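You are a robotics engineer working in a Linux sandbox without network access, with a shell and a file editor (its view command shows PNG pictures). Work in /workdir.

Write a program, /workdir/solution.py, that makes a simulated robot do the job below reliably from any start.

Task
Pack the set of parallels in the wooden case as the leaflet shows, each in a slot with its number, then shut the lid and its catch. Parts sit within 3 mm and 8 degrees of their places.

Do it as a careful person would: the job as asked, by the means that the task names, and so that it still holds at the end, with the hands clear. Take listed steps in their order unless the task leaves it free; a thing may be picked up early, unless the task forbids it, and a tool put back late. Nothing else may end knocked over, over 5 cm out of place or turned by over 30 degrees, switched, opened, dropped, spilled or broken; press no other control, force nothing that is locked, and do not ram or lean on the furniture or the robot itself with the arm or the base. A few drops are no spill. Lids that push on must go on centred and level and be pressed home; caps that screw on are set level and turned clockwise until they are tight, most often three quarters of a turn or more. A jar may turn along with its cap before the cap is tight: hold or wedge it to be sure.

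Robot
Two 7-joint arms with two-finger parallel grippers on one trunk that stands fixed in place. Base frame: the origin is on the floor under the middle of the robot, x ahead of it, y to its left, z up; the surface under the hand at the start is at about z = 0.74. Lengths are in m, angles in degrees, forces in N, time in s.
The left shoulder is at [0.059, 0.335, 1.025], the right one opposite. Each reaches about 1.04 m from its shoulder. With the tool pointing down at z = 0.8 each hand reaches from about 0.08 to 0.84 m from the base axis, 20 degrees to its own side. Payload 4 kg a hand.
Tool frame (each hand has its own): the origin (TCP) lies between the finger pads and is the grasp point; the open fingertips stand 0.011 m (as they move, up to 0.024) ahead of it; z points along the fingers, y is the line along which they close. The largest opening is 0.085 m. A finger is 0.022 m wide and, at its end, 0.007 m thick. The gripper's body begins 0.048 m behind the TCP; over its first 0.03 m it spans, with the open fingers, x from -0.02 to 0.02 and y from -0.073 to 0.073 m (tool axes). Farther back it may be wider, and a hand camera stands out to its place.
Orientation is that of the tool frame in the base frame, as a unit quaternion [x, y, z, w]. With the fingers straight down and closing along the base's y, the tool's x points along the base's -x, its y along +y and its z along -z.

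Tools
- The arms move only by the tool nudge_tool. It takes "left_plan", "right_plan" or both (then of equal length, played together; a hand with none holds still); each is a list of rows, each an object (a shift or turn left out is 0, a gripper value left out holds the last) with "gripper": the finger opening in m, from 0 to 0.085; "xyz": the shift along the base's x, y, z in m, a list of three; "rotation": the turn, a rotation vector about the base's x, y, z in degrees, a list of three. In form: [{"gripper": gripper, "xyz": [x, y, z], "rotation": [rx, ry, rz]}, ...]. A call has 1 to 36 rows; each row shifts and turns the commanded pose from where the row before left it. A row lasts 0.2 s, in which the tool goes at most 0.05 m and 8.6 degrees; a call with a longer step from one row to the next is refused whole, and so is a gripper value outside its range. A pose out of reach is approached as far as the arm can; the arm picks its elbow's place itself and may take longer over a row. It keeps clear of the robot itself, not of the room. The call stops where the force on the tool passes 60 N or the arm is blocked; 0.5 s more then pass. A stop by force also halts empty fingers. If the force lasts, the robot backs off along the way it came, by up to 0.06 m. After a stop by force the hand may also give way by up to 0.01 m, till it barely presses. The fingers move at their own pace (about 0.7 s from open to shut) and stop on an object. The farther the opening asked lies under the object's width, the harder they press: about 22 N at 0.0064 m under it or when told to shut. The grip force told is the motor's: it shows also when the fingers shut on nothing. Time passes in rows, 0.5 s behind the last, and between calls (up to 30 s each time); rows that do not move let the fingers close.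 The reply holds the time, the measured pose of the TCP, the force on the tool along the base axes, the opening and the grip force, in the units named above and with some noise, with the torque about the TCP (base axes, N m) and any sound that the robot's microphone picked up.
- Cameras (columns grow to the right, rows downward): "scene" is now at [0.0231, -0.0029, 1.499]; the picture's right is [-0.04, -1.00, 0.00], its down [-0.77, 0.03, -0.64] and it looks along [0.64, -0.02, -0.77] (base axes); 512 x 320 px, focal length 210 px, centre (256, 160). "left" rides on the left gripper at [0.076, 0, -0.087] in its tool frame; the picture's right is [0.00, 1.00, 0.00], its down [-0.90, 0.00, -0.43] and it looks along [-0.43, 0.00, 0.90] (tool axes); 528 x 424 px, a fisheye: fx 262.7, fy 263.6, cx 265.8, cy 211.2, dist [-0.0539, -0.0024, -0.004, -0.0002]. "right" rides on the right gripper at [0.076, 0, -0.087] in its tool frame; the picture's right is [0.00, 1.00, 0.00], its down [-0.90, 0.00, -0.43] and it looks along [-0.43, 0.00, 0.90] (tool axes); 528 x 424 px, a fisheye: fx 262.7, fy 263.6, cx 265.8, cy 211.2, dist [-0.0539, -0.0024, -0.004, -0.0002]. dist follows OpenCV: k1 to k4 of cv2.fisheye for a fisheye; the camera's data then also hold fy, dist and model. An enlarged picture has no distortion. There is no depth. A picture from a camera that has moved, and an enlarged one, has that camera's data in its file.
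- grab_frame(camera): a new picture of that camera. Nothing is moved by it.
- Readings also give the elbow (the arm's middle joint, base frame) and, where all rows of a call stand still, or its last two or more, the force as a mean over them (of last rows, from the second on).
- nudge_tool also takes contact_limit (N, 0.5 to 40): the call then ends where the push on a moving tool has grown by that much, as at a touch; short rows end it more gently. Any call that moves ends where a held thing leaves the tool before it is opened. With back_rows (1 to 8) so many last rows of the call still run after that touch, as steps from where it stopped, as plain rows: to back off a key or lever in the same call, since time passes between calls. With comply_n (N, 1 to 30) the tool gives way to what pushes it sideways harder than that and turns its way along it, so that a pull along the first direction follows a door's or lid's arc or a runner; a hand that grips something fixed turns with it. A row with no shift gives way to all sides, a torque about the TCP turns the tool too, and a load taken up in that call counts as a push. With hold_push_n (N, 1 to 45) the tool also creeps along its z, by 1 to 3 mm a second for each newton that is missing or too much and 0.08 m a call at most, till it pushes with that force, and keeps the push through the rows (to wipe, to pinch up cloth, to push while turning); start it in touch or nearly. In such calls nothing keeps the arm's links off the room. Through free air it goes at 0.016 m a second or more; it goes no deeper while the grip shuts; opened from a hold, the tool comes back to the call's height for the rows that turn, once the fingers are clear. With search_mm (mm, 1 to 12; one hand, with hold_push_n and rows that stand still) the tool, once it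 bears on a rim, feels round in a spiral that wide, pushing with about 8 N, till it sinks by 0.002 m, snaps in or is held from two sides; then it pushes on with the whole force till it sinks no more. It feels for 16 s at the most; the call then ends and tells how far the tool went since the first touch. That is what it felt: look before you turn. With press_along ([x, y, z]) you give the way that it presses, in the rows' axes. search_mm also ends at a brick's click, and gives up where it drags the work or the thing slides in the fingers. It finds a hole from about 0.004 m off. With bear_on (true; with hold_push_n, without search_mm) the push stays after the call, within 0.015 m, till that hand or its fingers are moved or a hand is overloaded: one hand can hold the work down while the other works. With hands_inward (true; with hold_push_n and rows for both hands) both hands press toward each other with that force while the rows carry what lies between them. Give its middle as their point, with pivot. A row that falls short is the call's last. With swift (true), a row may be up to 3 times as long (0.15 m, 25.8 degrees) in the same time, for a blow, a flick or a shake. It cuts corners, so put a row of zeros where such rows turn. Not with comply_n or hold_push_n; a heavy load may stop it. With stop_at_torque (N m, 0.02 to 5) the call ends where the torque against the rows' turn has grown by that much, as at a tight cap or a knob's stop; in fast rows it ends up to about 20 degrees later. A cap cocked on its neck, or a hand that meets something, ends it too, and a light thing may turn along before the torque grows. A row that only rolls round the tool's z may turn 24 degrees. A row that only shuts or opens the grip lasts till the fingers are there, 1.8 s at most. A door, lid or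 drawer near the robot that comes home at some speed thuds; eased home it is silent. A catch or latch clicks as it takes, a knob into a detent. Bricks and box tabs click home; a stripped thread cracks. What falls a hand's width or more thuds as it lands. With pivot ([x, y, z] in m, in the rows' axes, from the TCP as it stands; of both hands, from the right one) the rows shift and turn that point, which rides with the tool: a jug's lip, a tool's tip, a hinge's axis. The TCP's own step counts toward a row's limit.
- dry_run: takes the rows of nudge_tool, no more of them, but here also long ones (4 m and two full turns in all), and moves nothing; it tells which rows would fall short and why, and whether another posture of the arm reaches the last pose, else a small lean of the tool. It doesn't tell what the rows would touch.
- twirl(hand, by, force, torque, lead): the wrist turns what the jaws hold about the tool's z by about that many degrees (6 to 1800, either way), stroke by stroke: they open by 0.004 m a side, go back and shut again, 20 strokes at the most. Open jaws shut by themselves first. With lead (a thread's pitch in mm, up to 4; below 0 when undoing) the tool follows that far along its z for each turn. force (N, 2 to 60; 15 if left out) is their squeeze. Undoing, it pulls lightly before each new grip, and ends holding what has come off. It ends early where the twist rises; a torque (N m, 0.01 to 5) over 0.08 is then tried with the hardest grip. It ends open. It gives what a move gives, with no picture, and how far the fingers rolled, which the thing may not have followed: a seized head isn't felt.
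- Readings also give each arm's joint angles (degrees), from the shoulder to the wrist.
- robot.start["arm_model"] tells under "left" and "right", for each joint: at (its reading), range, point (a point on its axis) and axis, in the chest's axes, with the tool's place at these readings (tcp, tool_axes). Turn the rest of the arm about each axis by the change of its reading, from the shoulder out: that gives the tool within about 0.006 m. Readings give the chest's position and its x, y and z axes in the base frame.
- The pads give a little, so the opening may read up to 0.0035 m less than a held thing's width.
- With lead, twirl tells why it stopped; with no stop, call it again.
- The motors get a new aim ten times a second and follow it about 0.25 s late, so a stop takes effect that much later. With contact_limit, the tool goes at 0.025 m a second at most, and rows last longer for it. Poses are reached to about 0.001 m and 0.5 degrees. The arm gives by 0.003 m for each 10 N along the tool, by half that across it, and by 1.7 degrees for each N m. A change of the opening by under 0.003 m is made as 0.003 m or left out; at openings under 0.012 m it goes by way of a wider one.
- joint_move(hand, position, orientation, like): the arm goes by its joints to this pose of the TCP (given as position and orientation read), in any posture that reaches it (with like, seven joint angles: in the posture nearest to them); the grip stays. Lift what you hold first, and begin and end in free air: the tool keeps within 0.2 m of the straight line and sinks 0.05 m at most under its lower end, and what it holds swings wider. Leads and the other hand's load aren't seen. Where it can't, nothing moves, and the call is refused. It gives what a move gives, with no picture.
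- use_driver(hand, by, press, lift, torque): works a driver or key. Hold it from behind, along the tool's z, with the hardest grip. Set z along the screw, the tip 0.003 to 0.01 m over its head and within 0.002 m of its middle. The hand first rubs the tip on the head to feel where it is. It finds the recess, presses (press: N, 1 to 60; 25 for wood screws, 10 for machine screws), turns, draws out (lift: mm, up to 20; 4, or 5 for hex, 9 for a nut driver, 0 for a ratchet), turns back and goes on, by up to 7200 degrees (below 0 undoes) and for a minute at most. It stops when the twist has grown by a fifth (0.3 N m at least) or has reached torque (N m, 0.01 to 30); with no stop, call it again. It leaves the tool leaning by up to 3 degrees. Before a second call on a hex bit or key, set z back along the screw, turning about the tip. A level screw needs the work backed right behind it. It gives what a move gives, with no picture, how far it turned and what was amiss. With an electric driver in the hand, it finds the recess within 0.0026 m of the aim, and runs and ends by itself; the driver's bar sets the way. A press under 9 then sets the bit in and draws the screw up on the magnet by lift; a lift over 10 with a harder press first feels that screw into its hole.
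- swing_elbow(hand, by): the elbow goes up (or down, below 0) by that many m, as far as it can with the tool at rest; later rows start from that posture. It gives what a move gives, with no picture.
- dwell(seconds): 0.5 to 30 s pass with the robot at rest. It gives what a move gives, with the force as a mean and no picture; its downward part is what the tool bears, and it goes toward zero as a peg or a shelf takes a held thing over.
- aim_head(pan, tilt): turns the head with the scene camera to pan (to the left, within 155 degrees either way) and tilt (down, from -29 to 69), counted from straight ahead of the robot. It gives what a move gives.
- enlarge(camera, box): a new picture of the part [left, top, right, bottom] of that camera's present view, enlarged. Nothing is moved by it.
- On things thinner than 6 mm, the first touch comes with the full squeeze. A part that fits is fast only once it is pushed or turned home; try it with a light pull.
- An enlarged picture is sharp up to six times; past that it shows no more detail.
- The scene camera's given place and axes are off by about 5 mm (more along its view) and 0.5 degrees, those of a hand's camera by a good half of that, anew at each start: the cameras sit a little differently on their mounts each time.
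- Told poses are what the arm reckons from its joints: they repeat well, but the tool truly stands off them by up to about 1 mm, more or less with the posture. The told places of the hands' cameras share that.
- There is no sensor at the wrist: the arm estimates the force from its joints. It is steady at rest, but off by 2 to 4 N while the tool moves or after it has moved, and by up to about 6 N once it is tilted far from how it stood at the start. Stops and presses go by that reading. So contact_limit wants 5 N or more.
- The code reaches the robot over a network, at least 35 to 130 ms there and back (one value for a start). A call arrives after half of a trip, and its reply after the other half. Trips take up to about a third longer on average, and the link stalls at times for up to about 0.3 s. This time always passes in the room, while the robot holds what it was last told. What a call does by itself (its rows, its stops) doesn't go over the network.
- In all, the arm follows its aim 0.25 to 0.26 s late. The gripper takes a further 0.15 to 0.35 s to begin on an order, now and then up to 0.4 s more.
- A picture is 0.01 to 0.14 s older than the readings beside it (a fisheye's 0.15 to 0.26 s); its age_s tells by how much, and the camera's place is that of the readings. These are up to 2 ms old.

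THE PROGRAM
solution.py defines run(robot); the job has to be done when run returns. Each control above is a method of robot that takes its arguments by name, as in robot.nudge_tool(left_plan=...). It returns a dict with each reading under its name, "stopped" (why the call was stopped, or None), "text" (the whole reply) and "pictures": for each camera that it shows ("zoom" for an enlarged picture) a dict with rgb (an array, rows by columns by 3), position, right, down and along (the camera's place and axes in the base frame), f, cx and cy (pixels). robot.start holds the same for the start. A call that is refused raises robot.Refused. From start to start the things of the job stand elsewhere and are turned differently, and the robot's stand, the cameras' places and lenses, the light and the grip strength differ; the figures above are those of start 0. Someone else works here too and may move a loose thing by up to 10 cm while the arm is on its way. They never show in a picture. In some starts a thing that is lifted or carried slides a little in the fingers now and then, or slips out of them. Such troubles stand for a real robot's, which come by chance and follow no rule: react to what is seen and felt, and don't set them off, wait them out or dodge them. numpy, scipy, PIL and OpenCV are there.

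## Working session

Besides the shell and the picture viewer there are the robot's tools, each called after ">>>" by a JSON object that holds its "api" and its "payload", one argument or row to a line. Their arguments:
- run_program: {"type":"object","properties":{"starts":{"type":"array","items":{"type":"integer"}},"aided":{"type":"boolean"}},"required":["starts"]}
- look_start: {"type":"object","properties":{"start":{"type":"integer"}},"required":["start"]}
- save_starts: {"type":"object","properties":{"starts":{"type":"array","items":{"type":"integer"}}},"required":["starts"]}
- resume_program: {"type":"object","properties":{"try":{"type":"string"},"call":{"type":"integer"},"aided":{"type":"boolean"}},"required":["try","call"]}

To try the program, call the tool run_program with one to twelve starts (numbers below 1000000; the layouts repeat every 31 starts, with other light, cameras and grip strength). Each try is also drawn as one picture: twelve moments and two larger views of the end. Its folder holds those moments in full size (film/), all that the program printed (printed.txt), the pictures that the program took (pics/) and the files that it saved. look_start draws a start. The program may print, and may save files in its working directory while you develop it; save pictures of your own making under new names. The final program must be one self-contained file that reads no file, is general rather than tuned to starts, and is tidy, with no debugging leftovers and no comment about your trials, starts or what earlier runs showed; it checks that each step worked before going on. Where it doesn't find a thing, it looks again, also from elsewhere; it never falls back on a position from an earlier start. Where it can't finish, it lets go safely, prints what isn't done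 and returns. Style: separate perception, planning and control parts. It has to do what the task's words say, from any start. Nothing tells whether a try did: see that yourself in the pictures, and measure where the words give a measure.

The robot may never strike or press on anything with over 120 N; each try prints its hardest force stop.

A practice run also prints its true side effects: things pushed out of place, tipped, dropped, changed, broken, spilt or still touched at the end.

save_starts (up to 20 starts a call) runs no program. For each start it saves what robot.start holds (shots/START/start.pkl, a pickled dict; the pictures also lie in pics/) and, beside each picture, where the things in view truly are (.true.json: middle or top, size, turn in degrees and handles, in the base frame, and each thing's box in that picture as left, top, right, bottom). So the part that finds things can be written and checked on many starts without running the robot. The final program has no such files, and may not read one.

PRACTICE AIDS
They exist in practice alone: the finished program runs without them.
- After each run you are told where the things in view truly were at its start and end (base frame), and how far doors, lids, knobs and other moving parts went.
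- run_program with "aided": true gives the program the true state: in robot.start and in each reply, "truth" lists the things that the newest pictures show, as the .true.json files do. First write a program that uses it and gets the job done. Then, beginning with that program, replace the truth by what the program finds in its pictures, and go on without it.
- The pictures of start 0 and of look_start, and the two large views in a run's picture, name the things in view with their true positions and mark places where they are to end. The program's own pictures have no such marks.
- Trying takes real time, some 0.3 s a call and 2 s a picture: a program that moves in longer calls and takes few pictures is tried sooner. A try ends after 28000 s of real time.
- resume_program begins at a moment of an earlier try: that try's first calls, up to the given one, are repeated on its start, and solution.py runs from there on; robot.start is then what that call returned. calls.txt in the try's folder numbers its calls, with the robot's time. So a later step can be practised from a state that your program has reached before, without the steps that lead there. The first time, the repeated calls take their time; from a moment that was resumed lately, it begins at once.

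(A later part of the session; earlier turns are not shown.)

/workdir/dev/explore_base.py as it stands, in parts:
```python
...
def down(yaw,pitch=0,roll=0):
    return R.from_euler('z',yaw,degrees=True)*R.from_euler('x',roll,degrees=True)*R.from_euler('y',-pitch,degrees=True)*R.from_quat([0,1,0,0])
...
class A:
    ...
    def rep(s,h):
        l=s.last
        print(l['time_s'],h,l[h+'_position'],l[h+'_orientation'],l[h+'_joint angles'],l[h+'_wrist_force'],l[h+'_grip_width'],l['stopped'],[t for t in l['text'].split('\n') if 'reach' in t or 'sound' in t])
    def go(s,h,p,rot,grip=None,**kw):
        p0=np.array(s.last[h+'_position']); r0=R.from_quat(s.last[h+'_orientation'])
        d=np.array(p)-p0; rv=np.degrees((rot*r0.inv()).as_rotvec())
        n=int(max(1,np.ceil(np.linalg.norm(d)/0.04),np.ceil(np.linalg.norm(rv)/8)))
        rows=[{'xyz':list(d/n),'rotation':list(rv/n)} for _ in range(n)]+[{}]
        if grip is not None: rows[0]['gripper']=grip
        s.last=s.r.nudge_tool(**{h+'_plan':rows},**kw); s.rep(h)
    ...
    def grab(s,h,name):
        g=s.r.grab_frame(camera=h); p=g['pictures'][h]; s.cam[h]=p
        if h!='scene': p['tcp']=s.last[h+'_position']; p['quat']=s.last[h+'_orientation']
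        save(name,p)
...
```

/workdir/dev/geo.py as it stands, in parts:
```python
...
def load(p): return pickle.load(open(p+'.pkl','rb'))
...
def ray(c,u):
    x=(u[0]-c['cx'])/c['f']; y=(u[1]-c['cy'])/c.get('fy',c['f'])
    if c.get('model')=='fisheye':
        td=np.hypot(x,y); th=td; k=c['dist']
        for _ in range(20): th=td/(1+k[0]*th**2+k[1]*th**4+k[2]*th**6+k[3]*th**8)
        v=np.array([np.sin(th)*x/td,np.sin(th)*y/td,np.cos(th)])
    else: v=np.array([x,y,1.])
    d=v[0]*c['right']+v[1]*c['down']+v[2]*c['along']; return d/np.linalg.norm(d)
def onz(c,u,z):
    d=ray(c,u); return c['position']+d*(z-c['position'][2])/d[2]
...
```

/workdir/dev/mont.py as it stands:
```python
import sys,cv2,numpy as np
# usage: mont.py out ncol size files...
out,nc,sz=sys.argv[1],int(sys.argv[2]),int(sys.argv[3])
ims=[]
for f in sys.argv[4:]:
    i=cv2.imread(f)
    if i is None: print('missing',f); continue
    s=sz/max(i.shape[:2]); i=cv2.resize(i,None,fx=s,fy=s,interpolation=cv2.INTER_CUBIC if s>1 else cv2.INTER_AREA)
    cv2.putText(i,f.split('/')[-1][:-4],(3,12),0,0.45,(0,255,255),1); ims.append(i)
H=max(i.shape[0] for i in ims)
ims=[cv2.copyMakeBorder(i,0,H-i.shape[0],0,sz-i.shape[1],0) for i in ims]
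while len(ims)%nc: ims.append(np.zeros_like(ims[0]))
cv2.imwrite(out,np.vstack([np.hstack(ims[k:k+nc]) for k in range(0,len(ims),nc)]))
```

View /workdir/pics/a.png

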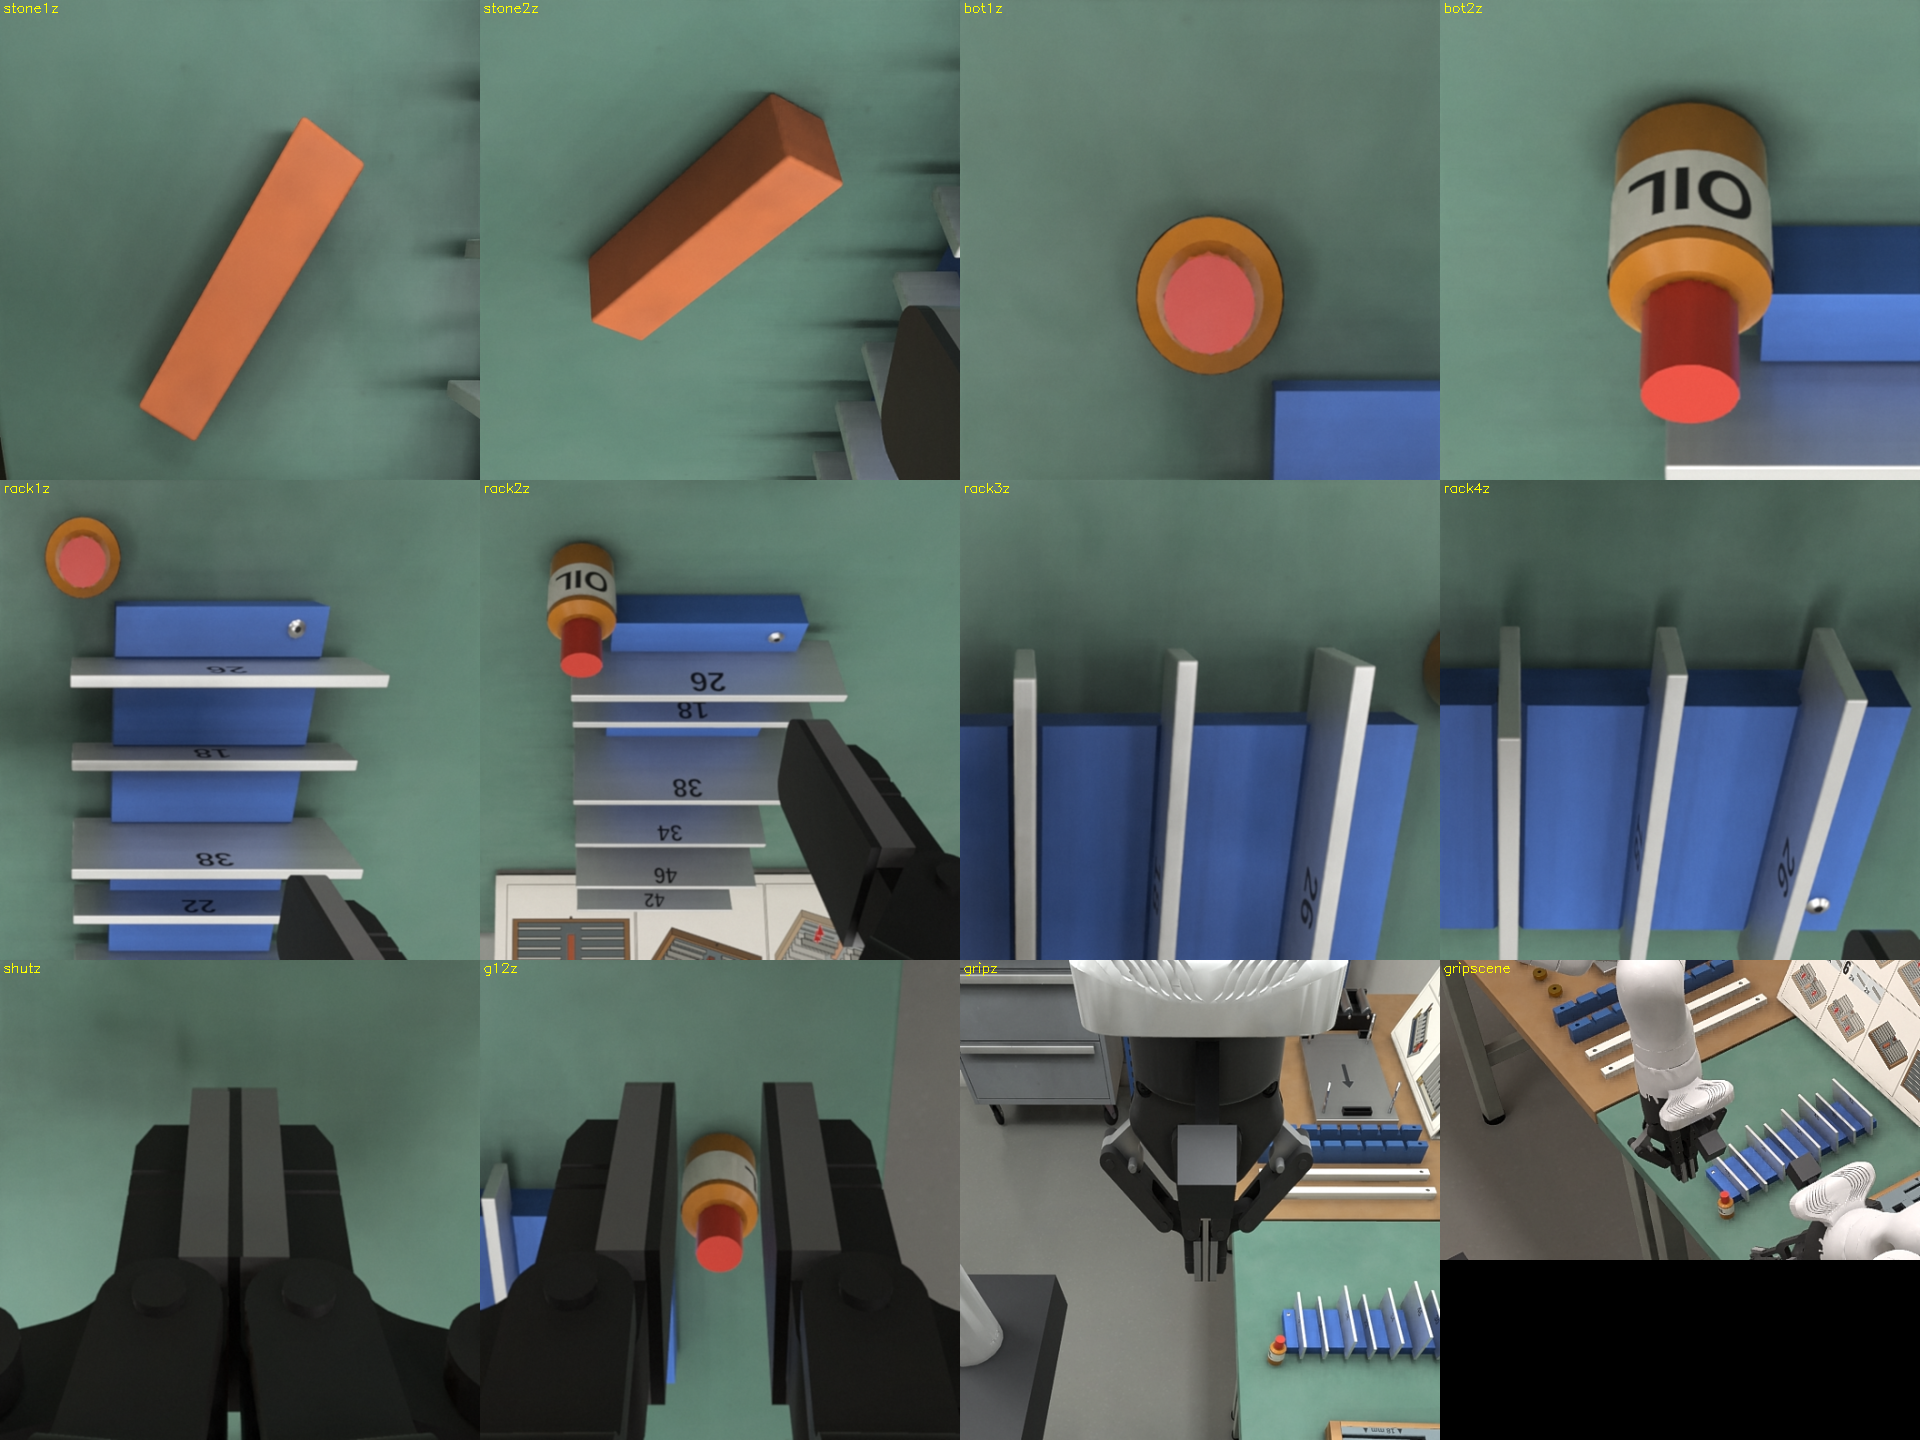

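```bash
cd /workdir
cat > /tmp/a.py <<'E'
import sys; sys.path.insert(0,'/workdir/dev')
from geo import *
D='runs/005_start5/'
def tri(*obs):
    A=np.zeros((3,3));b=np.zeros(3); Ls=[]
    for n,u in obs:
        c=load(D+n); p,d=c['position'],ray(c,np.array(u)*1.1); P=np.eye(3)-np.outer(d,d); A+=P;b+=P@p; Ls.append((p,d))
    X=np.linalg.solve(A,b); print((X*1000).round(1),[round(1000*float(np.linalg.norm(np.cross(X-p,d))),2) for p,d in Ls]); return X*1000
a=tri(('stone1z',(304,117)),('stone2z',(310,155))); b=tri(('stone1z',(364,163)),('stone2z',(362,184))); c=tri(('stone1z',(195,440)),('stone2z',(161,340))); d=tri(('stone1z',(139,405)),('stone2z',(112,321)))
print([np.linalg.norm(x) for x in(a-b,b-c,c-d,d-a)])
c2=load(D+'stone2z'); r=ray(c2,np.array((292,92))*1.1); t=np.linalg.norm(a[:2]/1000-c2['position'][:2])/np.linalg.norm(r[:2]); print('foot',c2['position']+r*t)
t=tri(('bot1z',(249,303)),('bot2z',(251,393)))
c1=load(D+'bot1z'); print('cap d',np.linalg.norm(onz(c1,np.array((204,303))*1.1,t[2]/1000)-onz(c1,np.array((295,303))*1.1,t[2]/1000)))
s=tri(('bot1z',(177,295)),('bot2z',(169,290)));s2=tri(('bot1z',(324,295)),('bot2z',(333,290))); print(np.linalg.norm(s-s2))
c2=load(D+'bot2z')
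for v,rad in((102,.011),(150,.011),(227,.011),(238,.011),(280,.006)):
    r=ray(c2,np.array((251,v))*1.1); tt=(t[0]/1000-rad-c2['position'][0])/r[0]; print(v,c2['position']+r*tt)
tri(('rack1z',(117,126)),('rack2z',(132,143))); tri(('rack1z',(329,126)),('rack2z',(328,143))); tri(('rack1z',(70,201)),('rack2z',(91,218)));tri(('rack1z',(389,201)),('rack2z',(367,218)))
c=load(D+'shutz'); Rt=R.from_quat(c['quat']).as_matrix()
def tool(c,u,x):
    p=Rt.T@(c['position']-c['tcp']); d=Rt.T@ray(c,np.array(u)*1.1); return ((p+d*(x-p[0])/d[0])*1000).round(1)
for u in((193,128),(277,128),(179,297),(289,297)): print(tool(c,u,0.011))
for u in((155,165),(135,190),(315,165),(335,190),(112,315)): print(tool(c,u,0.007))
c=load(D+'gripz'); c0=load(D+'g12z')
tcp=np.array([0.3992,0.2002,1.0]); Rt=R.from_quat([-0.707,0.707,0,0]).as_matrix()
for nm,u,x in(('tip',(234,321),.011),('tip',(257,321),.011),('back',(226,311),.007),('link',(205,268),.015),('knuck',(140,198),.015),('knuck',(352,198),.015),('knucktop',(150,170),.01),('base',(170,100),0),('base',(324,100),0),('vis',(122,66),.055),('vis',(375,66),.055),('cam',(218,225),.1),('cam',(276,225),.1),('cam',(218,165),.09)):
    p=Rt.T@(c['position']-tcp); d=Rt.T@ray(c,np.array(u)*1.1); print(nm,((p+d*(x-p[0])/d[0])*1000).round(1))
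E
python3 /tmp/a.py
cat dev/explore_base.py > solution.py; cat >> solution.py <<'E'
def run(robot):
    a=A(robot)
    def still(t=0.5): a.last=robot.dwell(seconds=t); print([l for l in a.last['text'].split('\n') if ':' not in l or 'sound' in l or 'heard' in l])
    def case():
        g=robot.grab_frame(camera='scene'); t=[t for t in g['truth'] if t['name']=='wooden case'][0]; print(t)
        y=np.radians(t['yaw']); o=np.array([t['centre'][0],t['centre'][1],0.768]); M=R.from_euler('z',y).as_matrix()
        return (lambda x,y,z:o+M@np.array([x,y,z])/1000),t['yaw']
    C,yaw=case()
    a.go('right',[0.45,-0.3,1.12],down(0),grip=0.0)
    a.go('left',[0.45,0.25,1.12],down(0),grip=0.0)
    a.go('left',C(170,30,250),down(90)); a.go('left',C(160,30,6),down(90))
    for k in range(4): a.go('left',C(160-22*(k+1),30,6),down(90)); still()
    a.go('left',C(150,30,20),down(90)); a.go('left',C(150,30,280),down(90))
    C,yaw=case()
    a.go('left',C(250,-30,150),down(0,35)); 
    a.go('right',C(0,230,300),down(0)); a.go('right',C(0,230,300),down(yaw-90+180-360))
    rot=down(yaw-90+180-360)
    rot=down(yaw+90+180)
    a.go('right',C(60,215,300),rot)
    a.go('right',C(60,205,184),rot); a.grab('left','l100')
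    for th in (90,80,72,64,55):
        y=99+48/np.sin(np.radians(th))-160/np.tan(np.radians(th))+11
        p=np.array(a.last['right_position']); d=C(60,y,184)-p
        a.last=robot.nudge_tool(right_plan=[{'xyz':list(d/12)}]*12); print(th); a.rep('right'); still(1); a.rep('right'); a.grab('left',f'l{th}a')
        a.go('right',C(60,y+15,184),rot); still(2); a.grab('left',f'l{th}b')
    a.go('right',C(60,200,300),rot)
E
```

```text
[ 574.2 -282.4  761.3] [0.16, 0.16]
[ 582.4 -269.7  761.9] [0.06, 0.06]
[ 641.3 -307.   762.1] [0.12, 0.12]
[ 632.7 -320.   762.3] [0.07, 0.07]
[np.float64(15.094002614209655), np.float64(69.65183423968755), np.float64(15.671738927438065), np.float64(69.50622809096105)]
foot [ 0.5743 -0.2825  0.7422]
[499.7 300.9 781.7] [0.15, 0.15]
cap d 0.012460476447263872
[499.7 289.9 764.7] [0.11, 0.11]
[499.6 311.9 764.7] [0.03, 0.03]
22.00179642436265
102 [0.4887 0.3009 0.7397]
150 [0.4887 0.3009 0.7493]
227 [0.4887 0.301  0.7635]
238 [0.4887 0.301  0.7654]
280 [0.4937 0.301  0.7681]
[515.  311.7 752.1] [0.16, 0.16]
[514.9 380.9 752. ] [0.11, 0.11]
[535.  296.9 770.5] [0.12, 0.12]
[534.9 396.4 770.3] [0.04, 0.04]
[11.  -6.  21.7]
[11.   5.  21.7]
[ 11.   -6.  -11.5]
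[ 11.    4.9 -11.5]
[  7.  -10.9  19. ]
[  7.  -13.   13.2]
[ 7.   9.9 19.1]
[ 7.  12.  13.3]
[  7.  -13.1  -9.6]
tip [11.   5.4 20.5]
tip [ 11.  -12.7  20.5]
back [ 7.  11.5 14.6]
link [ 15.   24.  -27.5]
knuck [ 15.   57.6 -71. ]
knuck [ 15.  -64.1 -71.1]
knucktop [ 10.   50.  -82.5]
base [   0.    35.4 -108.3]
base [   0.   -42.4 -108.4]
vis [  55.    44.3 -140. ]
vis [  55.   -51.5 -140. ]
cam [ 100.     8.5 -109.2]
cam [ 100.   -14.9 -109.2]
cam [  90.     7.9 -125.1]
```

>>> {"api": "run_program", "payload": {
  "starts": [21],
  "aided": true
}}

```text
start 21: the program ran to its end; ended at 77 s after 53 calls; force stops 5, the hardest at 66 N; side effects: par lid is still touched; picture: runs/006_start21/film.png
truly, at the start (base frame, m): wooden case middle [0.578, 0.048, 0.754], turned 175.0 degrees; steel parallel middle [0.486, 0.295, 0.76], turned -90.0 degrees; steel parallel middle [0.518, 0.295, 0.756], turned -90.0 degrees; steel parallel middle [0.55, 0.295, 0.766], turned -90.0 degrees; steel parallel middle [0.582, 0.295, 0.758], turned -90.0 degrees; steel parallel middle [0.614, 0.295, 0.764], turned -90.0 degrees; steel parallel middle [0.646, 0.295, 0.77], turned -90.0 degrees; steel parallel middle [0.678, 0.295, 0.762], turned -90.0 degrees; steel parallel middle [0.71, 0.295, 0.768], turned -90.0 degrees; steel parallel middle [0.486, -0.245, 0.758], turned -90.0 degrees; steel parallel middle [0.518, -0.245, 0.762], turned -90.0 degrees; steel parallel middle [0.55, -0.245, 0.756], turned -90.0 degrees; steel parallel middle [0.582, -0.245, 0.768], turned -90.0 degrees; steel parallel middle [0.614, -0.245, 0.76], turned -90.0 degrees; steel parallel middle [0.646, -0.245, 0.766], turned -90.0 degrees; steel parallel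 middle [0.678, -0.245, 0.77], turned -90.0 degrees
truly, at the end (base frame, m): wooden case middle [0.655, 0.042, 0.754], turned 178.0 degrees; steel parallel middle [0.486, 0.295, 0.76], turned -90.0 degrees; steel parallel middle [0.518, 0.295, 0.756], turned -90.0 degrees; steel parallel middle [0.55, 0.295, 0.766], turned -90.0 degrees; steel parallel middle [0.582, 0.295, 0.758], turned -90.0 degrees; steel parallel middle [0.614, 0.295, 0.764], turned -90.0 degrees; steel parallel middle [0.646, 0.295, 0.77], turned -90.0 degrees; steel parallel middle [0.678, 0.295, 0.762], turned -90.0 degrees; steel parallel middle [0.71, 0.295, 0.768], turned -90.0 degrees; steel parallel middle [0.486, -0.245, 0.758], turned -90.0 degrees; steel parallel middle [0.518, -0.245, 0.762], turned -90.0 degrees; steel parallel middle [0.55, -0.245, 0.756], turned -90.0 degrees; steel parallel middle [0.582, -0.245, 0.768], turned -90.0 degrees; steel parallel middle [0.614, -0.245, 0.76], turned -90.0 degrees; steel parallel middle [0.646, -0.245, 0.766], turned -90.0 degrees; steel parallel middle [0.678, -0.245, 0.77], turned -90.0 degrees
72, 0.9908] [-0.455, 0.889, -0.031, 0.04] [0.9, 63.4, -91.0, 60.2, 72.6, 102.0, 171.4] [-2.0, -3.1, 6.2] 0.0 stopped in row 12 (right hand): the force on the tool passed its limit at 60 N (the readings are from after the stop); the commanded pose is now the measured one []
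[]
55.4 right [0.5944, -0.0671, 0.9908] [-0.455, 0.889, -0.031, 0.04] [0.8, 63.4, -91.0, 60.2, 72.6, 102.0, 171.4] [-1.9, -3.3, 6.2] 0.0 None []
56.9 right [0.5929, -0.0701, 0.9903] [-0.506, 0.861, -0.025, 0.036] [3.6, 75.1, -115.6, 60.7, 94.2, 117.8, 175.5] [1.9, -5.0, 16.5] 0.0 None ['right hand out of reach, approached as far as the arm can: row 2 (row 2: joint 6, 7 at its end (1 is at the shoulder); short by 0.007 m and 7.0 degrees)']
[]
64
62.2 right [0.5941, -0.0435, 0.9915] [-0.505, 0.861, -0.033, 0.051] [3.9, 66.9, -97.8, 59.2, 80.1, 105.5, 175.5] [1.5, -3.1, 4.9] 0.0 stopped in row 11 (right hand): the force on the tool passed its limit at 66 N (the readings are from after the stop); the commanded pose is now the measured one []
[]
63.8 right [0.5941, -0.0435, 0.9915] [-0.505, 0.861, -0.033, 0.051] [3.8, 66.9, -97.9, 59.3, 80.1, 105.5, 175.4] [1.2, -3.2, 5.5] 0.0 None []
64.9 right [0.5943, -0.0442, 0.9915] [-0.51, 0.858, -0.031, 0.049] [5.3, 72.0, -108.7, 58.9, 89.9, 112.5, 175.4] [2.3, -3.0, 7.5] 0.0 None ['right hand out of reach, approached as far as the arm can: row 1 (row 1: joint 7 at its end (1 is at the shoulder); short by 0.009 m and 6.0 degrees)']
[]
55
70.5 right [0.5948, -0.0041, 0.9866] [-0.511, 0.856, -0.034, 0.071] [7.9, 67.2, -96.4, 57.5, 81.7, 103.0, 174.6] [12.9, 9.0, 52.0] 0.0 None []
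[]
72.1 right [0.5948, -0.004, 0.9866] [-0.511, 0.856, -0.034, 0.071] [7.9, 67.2, -96.4, 57.5, 81.7, 103.0, 174.6] [12.6, 9.0, 52.2] 0.0 None []
73.2 right [0.5947, -0.0044, 0.9871] [-0.522, 0.849, -0.032, 0.074] [8.1, 69.9, -102.5, 58.2, 87.1, 106.3, 175.2] [0.3, 0.2, 4.6] 0.0 stopped in row 2 (right hand): the force on the tool passed its limit at 60 N (the readings are from after the stop); the commanded pose is now the measured one ['right hand out of reach, approached as far as the arm can: row 1 (row 1: joint 7 at its end (1 is at the shoulder); short by 0.007 m and 5.0 degrees)']
[]
76.7 right [0.5948, -0.0061, 0.9873] [-0.522, 0.849, -0.032, 0.074] [8.8, 72.6, -108.6, 58.6, 92.7, 110.2, 174.9] [1.9, -0.5, 3.0] 0.0 None ['right hand out of reach, approached as far as the arm can: row 1 (row 1: joint 7 at its end (1 is at the shoulder); short by 0.033 m and 5.0 degrees)']
```

```bash
cd /workdir/runs/006_start21; cut -c1-260 printed.txt | head -40; python3 ../../dev/mont.py ../../pics/a.png 3 420 l100.png l90b.png l80b.png l72b.png l64b.png l55b.png; cd /workdir
```

```text
{'name': 'wooden case', 'centre': [0.578, 0.048, 0.754], 'size': [0.276, 0.201, 0.028], 'yaw': 175.0, 'tilt': 0, 'foot_top_z': [0.74, 0.768]}
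2.0 right [0.4504, -0.3, 1.12] [-0.001, 1.0, 0.0, 0.001] [-21.0, 13.0, -32.9, 80.2, 7.0, 88.7, 168.7] [2.6, -2.7, -0.6] 0.0 None []
3.3 left [0.4495, 0.2498, 1.1202] [0.001, 1.0, 0.003, 0.0] [-34.0, 24.8, -72.2, 78.4, 23.8, 93.3, 145.0] [0.6, 1.1, 1.4] 0.0 None []
6.5 left [0.4069, 0.0325, 1.0177] [0.707, -0.707, 0.003, -0.002] [13.5, 27.1, -42.2, 84.0, 18.7, 75.7, 32.8] [1.0, 1.1, 1.6] 0.0 None []
8.6 left [0.4152, 0.0322, 0.7743] [-0.707, 0.707, 0.001, 0.002] [20.4, 46.4, -30.6, 101.6, 34.1, 41.5, 20.5] [-0.2, 1.4, 2.1] 0.0 None []
9.6 left [0.4326, 0.0277, 0.775] [-0.699, 0.715, -0.004, 0.002] [19.7, 47.6, -31.0, 98.8, 34.4, 42.9, 23.2] [-9.7, 0.6, 2.8] 0.0 None []
[]
11.6 left [0.4598, 0.0284, 0.7735] [0.71, -0.705, -0.004, 0.004] [17.9, 50.1, -31.5, 93.2, 32.8, 46.7, 26.2] [-7.7, -0.6, 3.9] 0.0 None []
[]
13.6 left [0.4811, 0.0277, 0.7725] [0.708, -0.707, -0.004, -0.001] [17.6, 51.6, -31.2, 89.5, 33.0, 48.8, 28.3] [-9.6, 2.5, 2.2] 0.0 None []
[]
15.6 left [0.5034, 0.0251, 0.7736] [-0.706, 0.708, 0.001, -0.001] [16.8, 53.3, -31.6, 85.4, 32.7, 50.8, 31.1] [-9.3, 2.2, 0.7] 0.0 None []
[]
17.9 left [0.4326, 0.0317, 0.7898] [0.708, -0.706, 0.006, -0.003] [19.2, 45.6, -31.1, 99.1, 32.7, 43.9, 23.2] [-0.3, 2.1, 0.4] 0.0 None []
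20.1 left [0.426, 0.0309, 1.0485] [0.708, -0.706, 0.0, 0.003] [13.6, 28.5, -42.4, 76.0, 18.6, 82.5, 35.1] [0.0, 1.4, 0.9] 0.0 None []
{'name': 'wooden case', 'centre': [0.655, 0.042, 0.754], 'size': [0.276, 0.201, 0.028], 'yaw': 178.0, 'tilt': 0, 'foot_top_z': [0.74, 0.768]}
23.3 left [0.4061, 0.0808, 0.9178] [-0.001, 0.954, -0.001, 0.3] [20.1, 23.2, -45.5, 127.1, 76.7, 47.7, 57.9] [-0.2, 1.2, 0.5] 0.0 None []
25.4 right [0.6464, -0.1883, 1.0684] [0.003, 1.0, 0.0, -0.003] [5.3, 46.9, -28.7, 34.9, 20.8, 101.5, 158.0] [2.4, -3.6, 0.0] 0.0 None []
28.6 right [0.647, -0.1877, 1.0685] [0.718, 0.696, -0.003, 0.002] [9.8, 45.3, -13.1, 35.3, 9.7, 100.3, 70.8] [1.0, -2.2, -0.8] 0.0 None []
33.4 right [0.6006, -0.1759, 1.068] [-0.384, 0.923, -0.002, -0.001] [-7.0, 62.0, -103.4, 50.0, 75.3, 117.5, 175.3] [2.6, -2.1, 2.1] 0.0 None ['right hand out of reach, approached as far as the arm can: row 18 (row 18: joint 6, 7 at its end (1 is at the shoulde
34.1 right [0.5992, -0.1749, 1.0627] [-0.395, 0.919, -0.002, -0.001] [-7.3, 62.4, -103.4, 51.3, 75.1, 116.9, 175.7] [3.2, -2.1, 0.7] 0.0 None ['right hand out of reach, approached as far as the arm can: row 1 (row 1: joint 6, 7 at its end (1 is at the shoulder
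90
37.1 right [0.5913, -0.1194, 0.9831] [-0.389, 0.921, -0.008, 0.018] [-6.5, 65.5, -95.2, 63.8, 71.6, 103.8, 165.2] [-0.4, -15.3, 48.0] 0.0 None []
[]
38.7 right [0.5913, -0.1198, 0.9829] [-0.389, 0.921, -0.007, 0.019] [-6.6, 65.5, -95.2, 64.0, 71.6, 103.7, 165.1] [0.1, -15.1, 47.8] 0.0 None []
39.9 right [0.5927, -0.1216, 0.9822] [-0.458, 0.889, -0.01, 0.018] [-6.8, 65.7, -95.6, 64.0, 72.0, 104.0, 173.8] [1.2, -0.3, 1.7] 0.0 stopped in row 2 (right hand): the force on the tool passed its limit at 61 N (the readings are from after the stop); the comm
[]
80
45.5 right [0.5928, -0.0934, 0.9877] [-0.454, 0.89, -0.02, 0.028] [-2.7, 64.6, -93.6, 61.8, 72.5, 103.4, 172.4] [1.2, -14.5, 57.8] 0.0 None []
[]
47.0 right [0.5928, -0.0933, 0.9877] [-0.454, 0.89, -0.02, 0.028] [-2.7, 64.6, -93.6, 61.8, 72.5, 103.3, 172.3] [2.5, -14.2, 57.3] 0.0 None []
48.0 right [0.5939, -0.0934, 0.9874] [-0.457, 0.889, -0.02, 0.028] [-2.8, 64.7, -93.8, 61.9, 72.6, 103.3, 172.7] [1.6, -2.6, 3.7] 0.0 stopped in row 1 (right hand): the force on the tool passed its limit at 62 N (the readings are from after the stop); the comm
[]
72
53.8 right [0.5944, -0.0672, 0.9908] [-0.455, 0.889, -0.031, 0.04] [0.9, 63.4, -91.0, 60.2, 72.6, 102.0, 171.4] [-2.0, -3.1, 6.2] 0.0 stopped in row 12 (right hand): the force on the tool passed its limit at 60 N (the readings are from after the stop); the com
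[]
55.4 right [0.5944, -0.0671, 0.9908] [-0.455, 0.889, -0.031, 0.04] [0.8, 63.4, -91.0, 60.2, 72.6, 102.0, 171.4] [-1.9, -3.3, 6.2] 0.0 None []
56.9 right [0.5929, -0.0701, 0.9903] [-0.506, 0.861, -0.025, 0.036] [3.6, 75.1, -115.6, 60.7, 94.2, 117.8, 175.5] [1.9, -5.0, 16.5] 0.0 None ['right hand out of reach, approached as far as the arm can: row 2 (row 2: joint 6, 7 at its end (1 is at the shoulder)
[]
64
```

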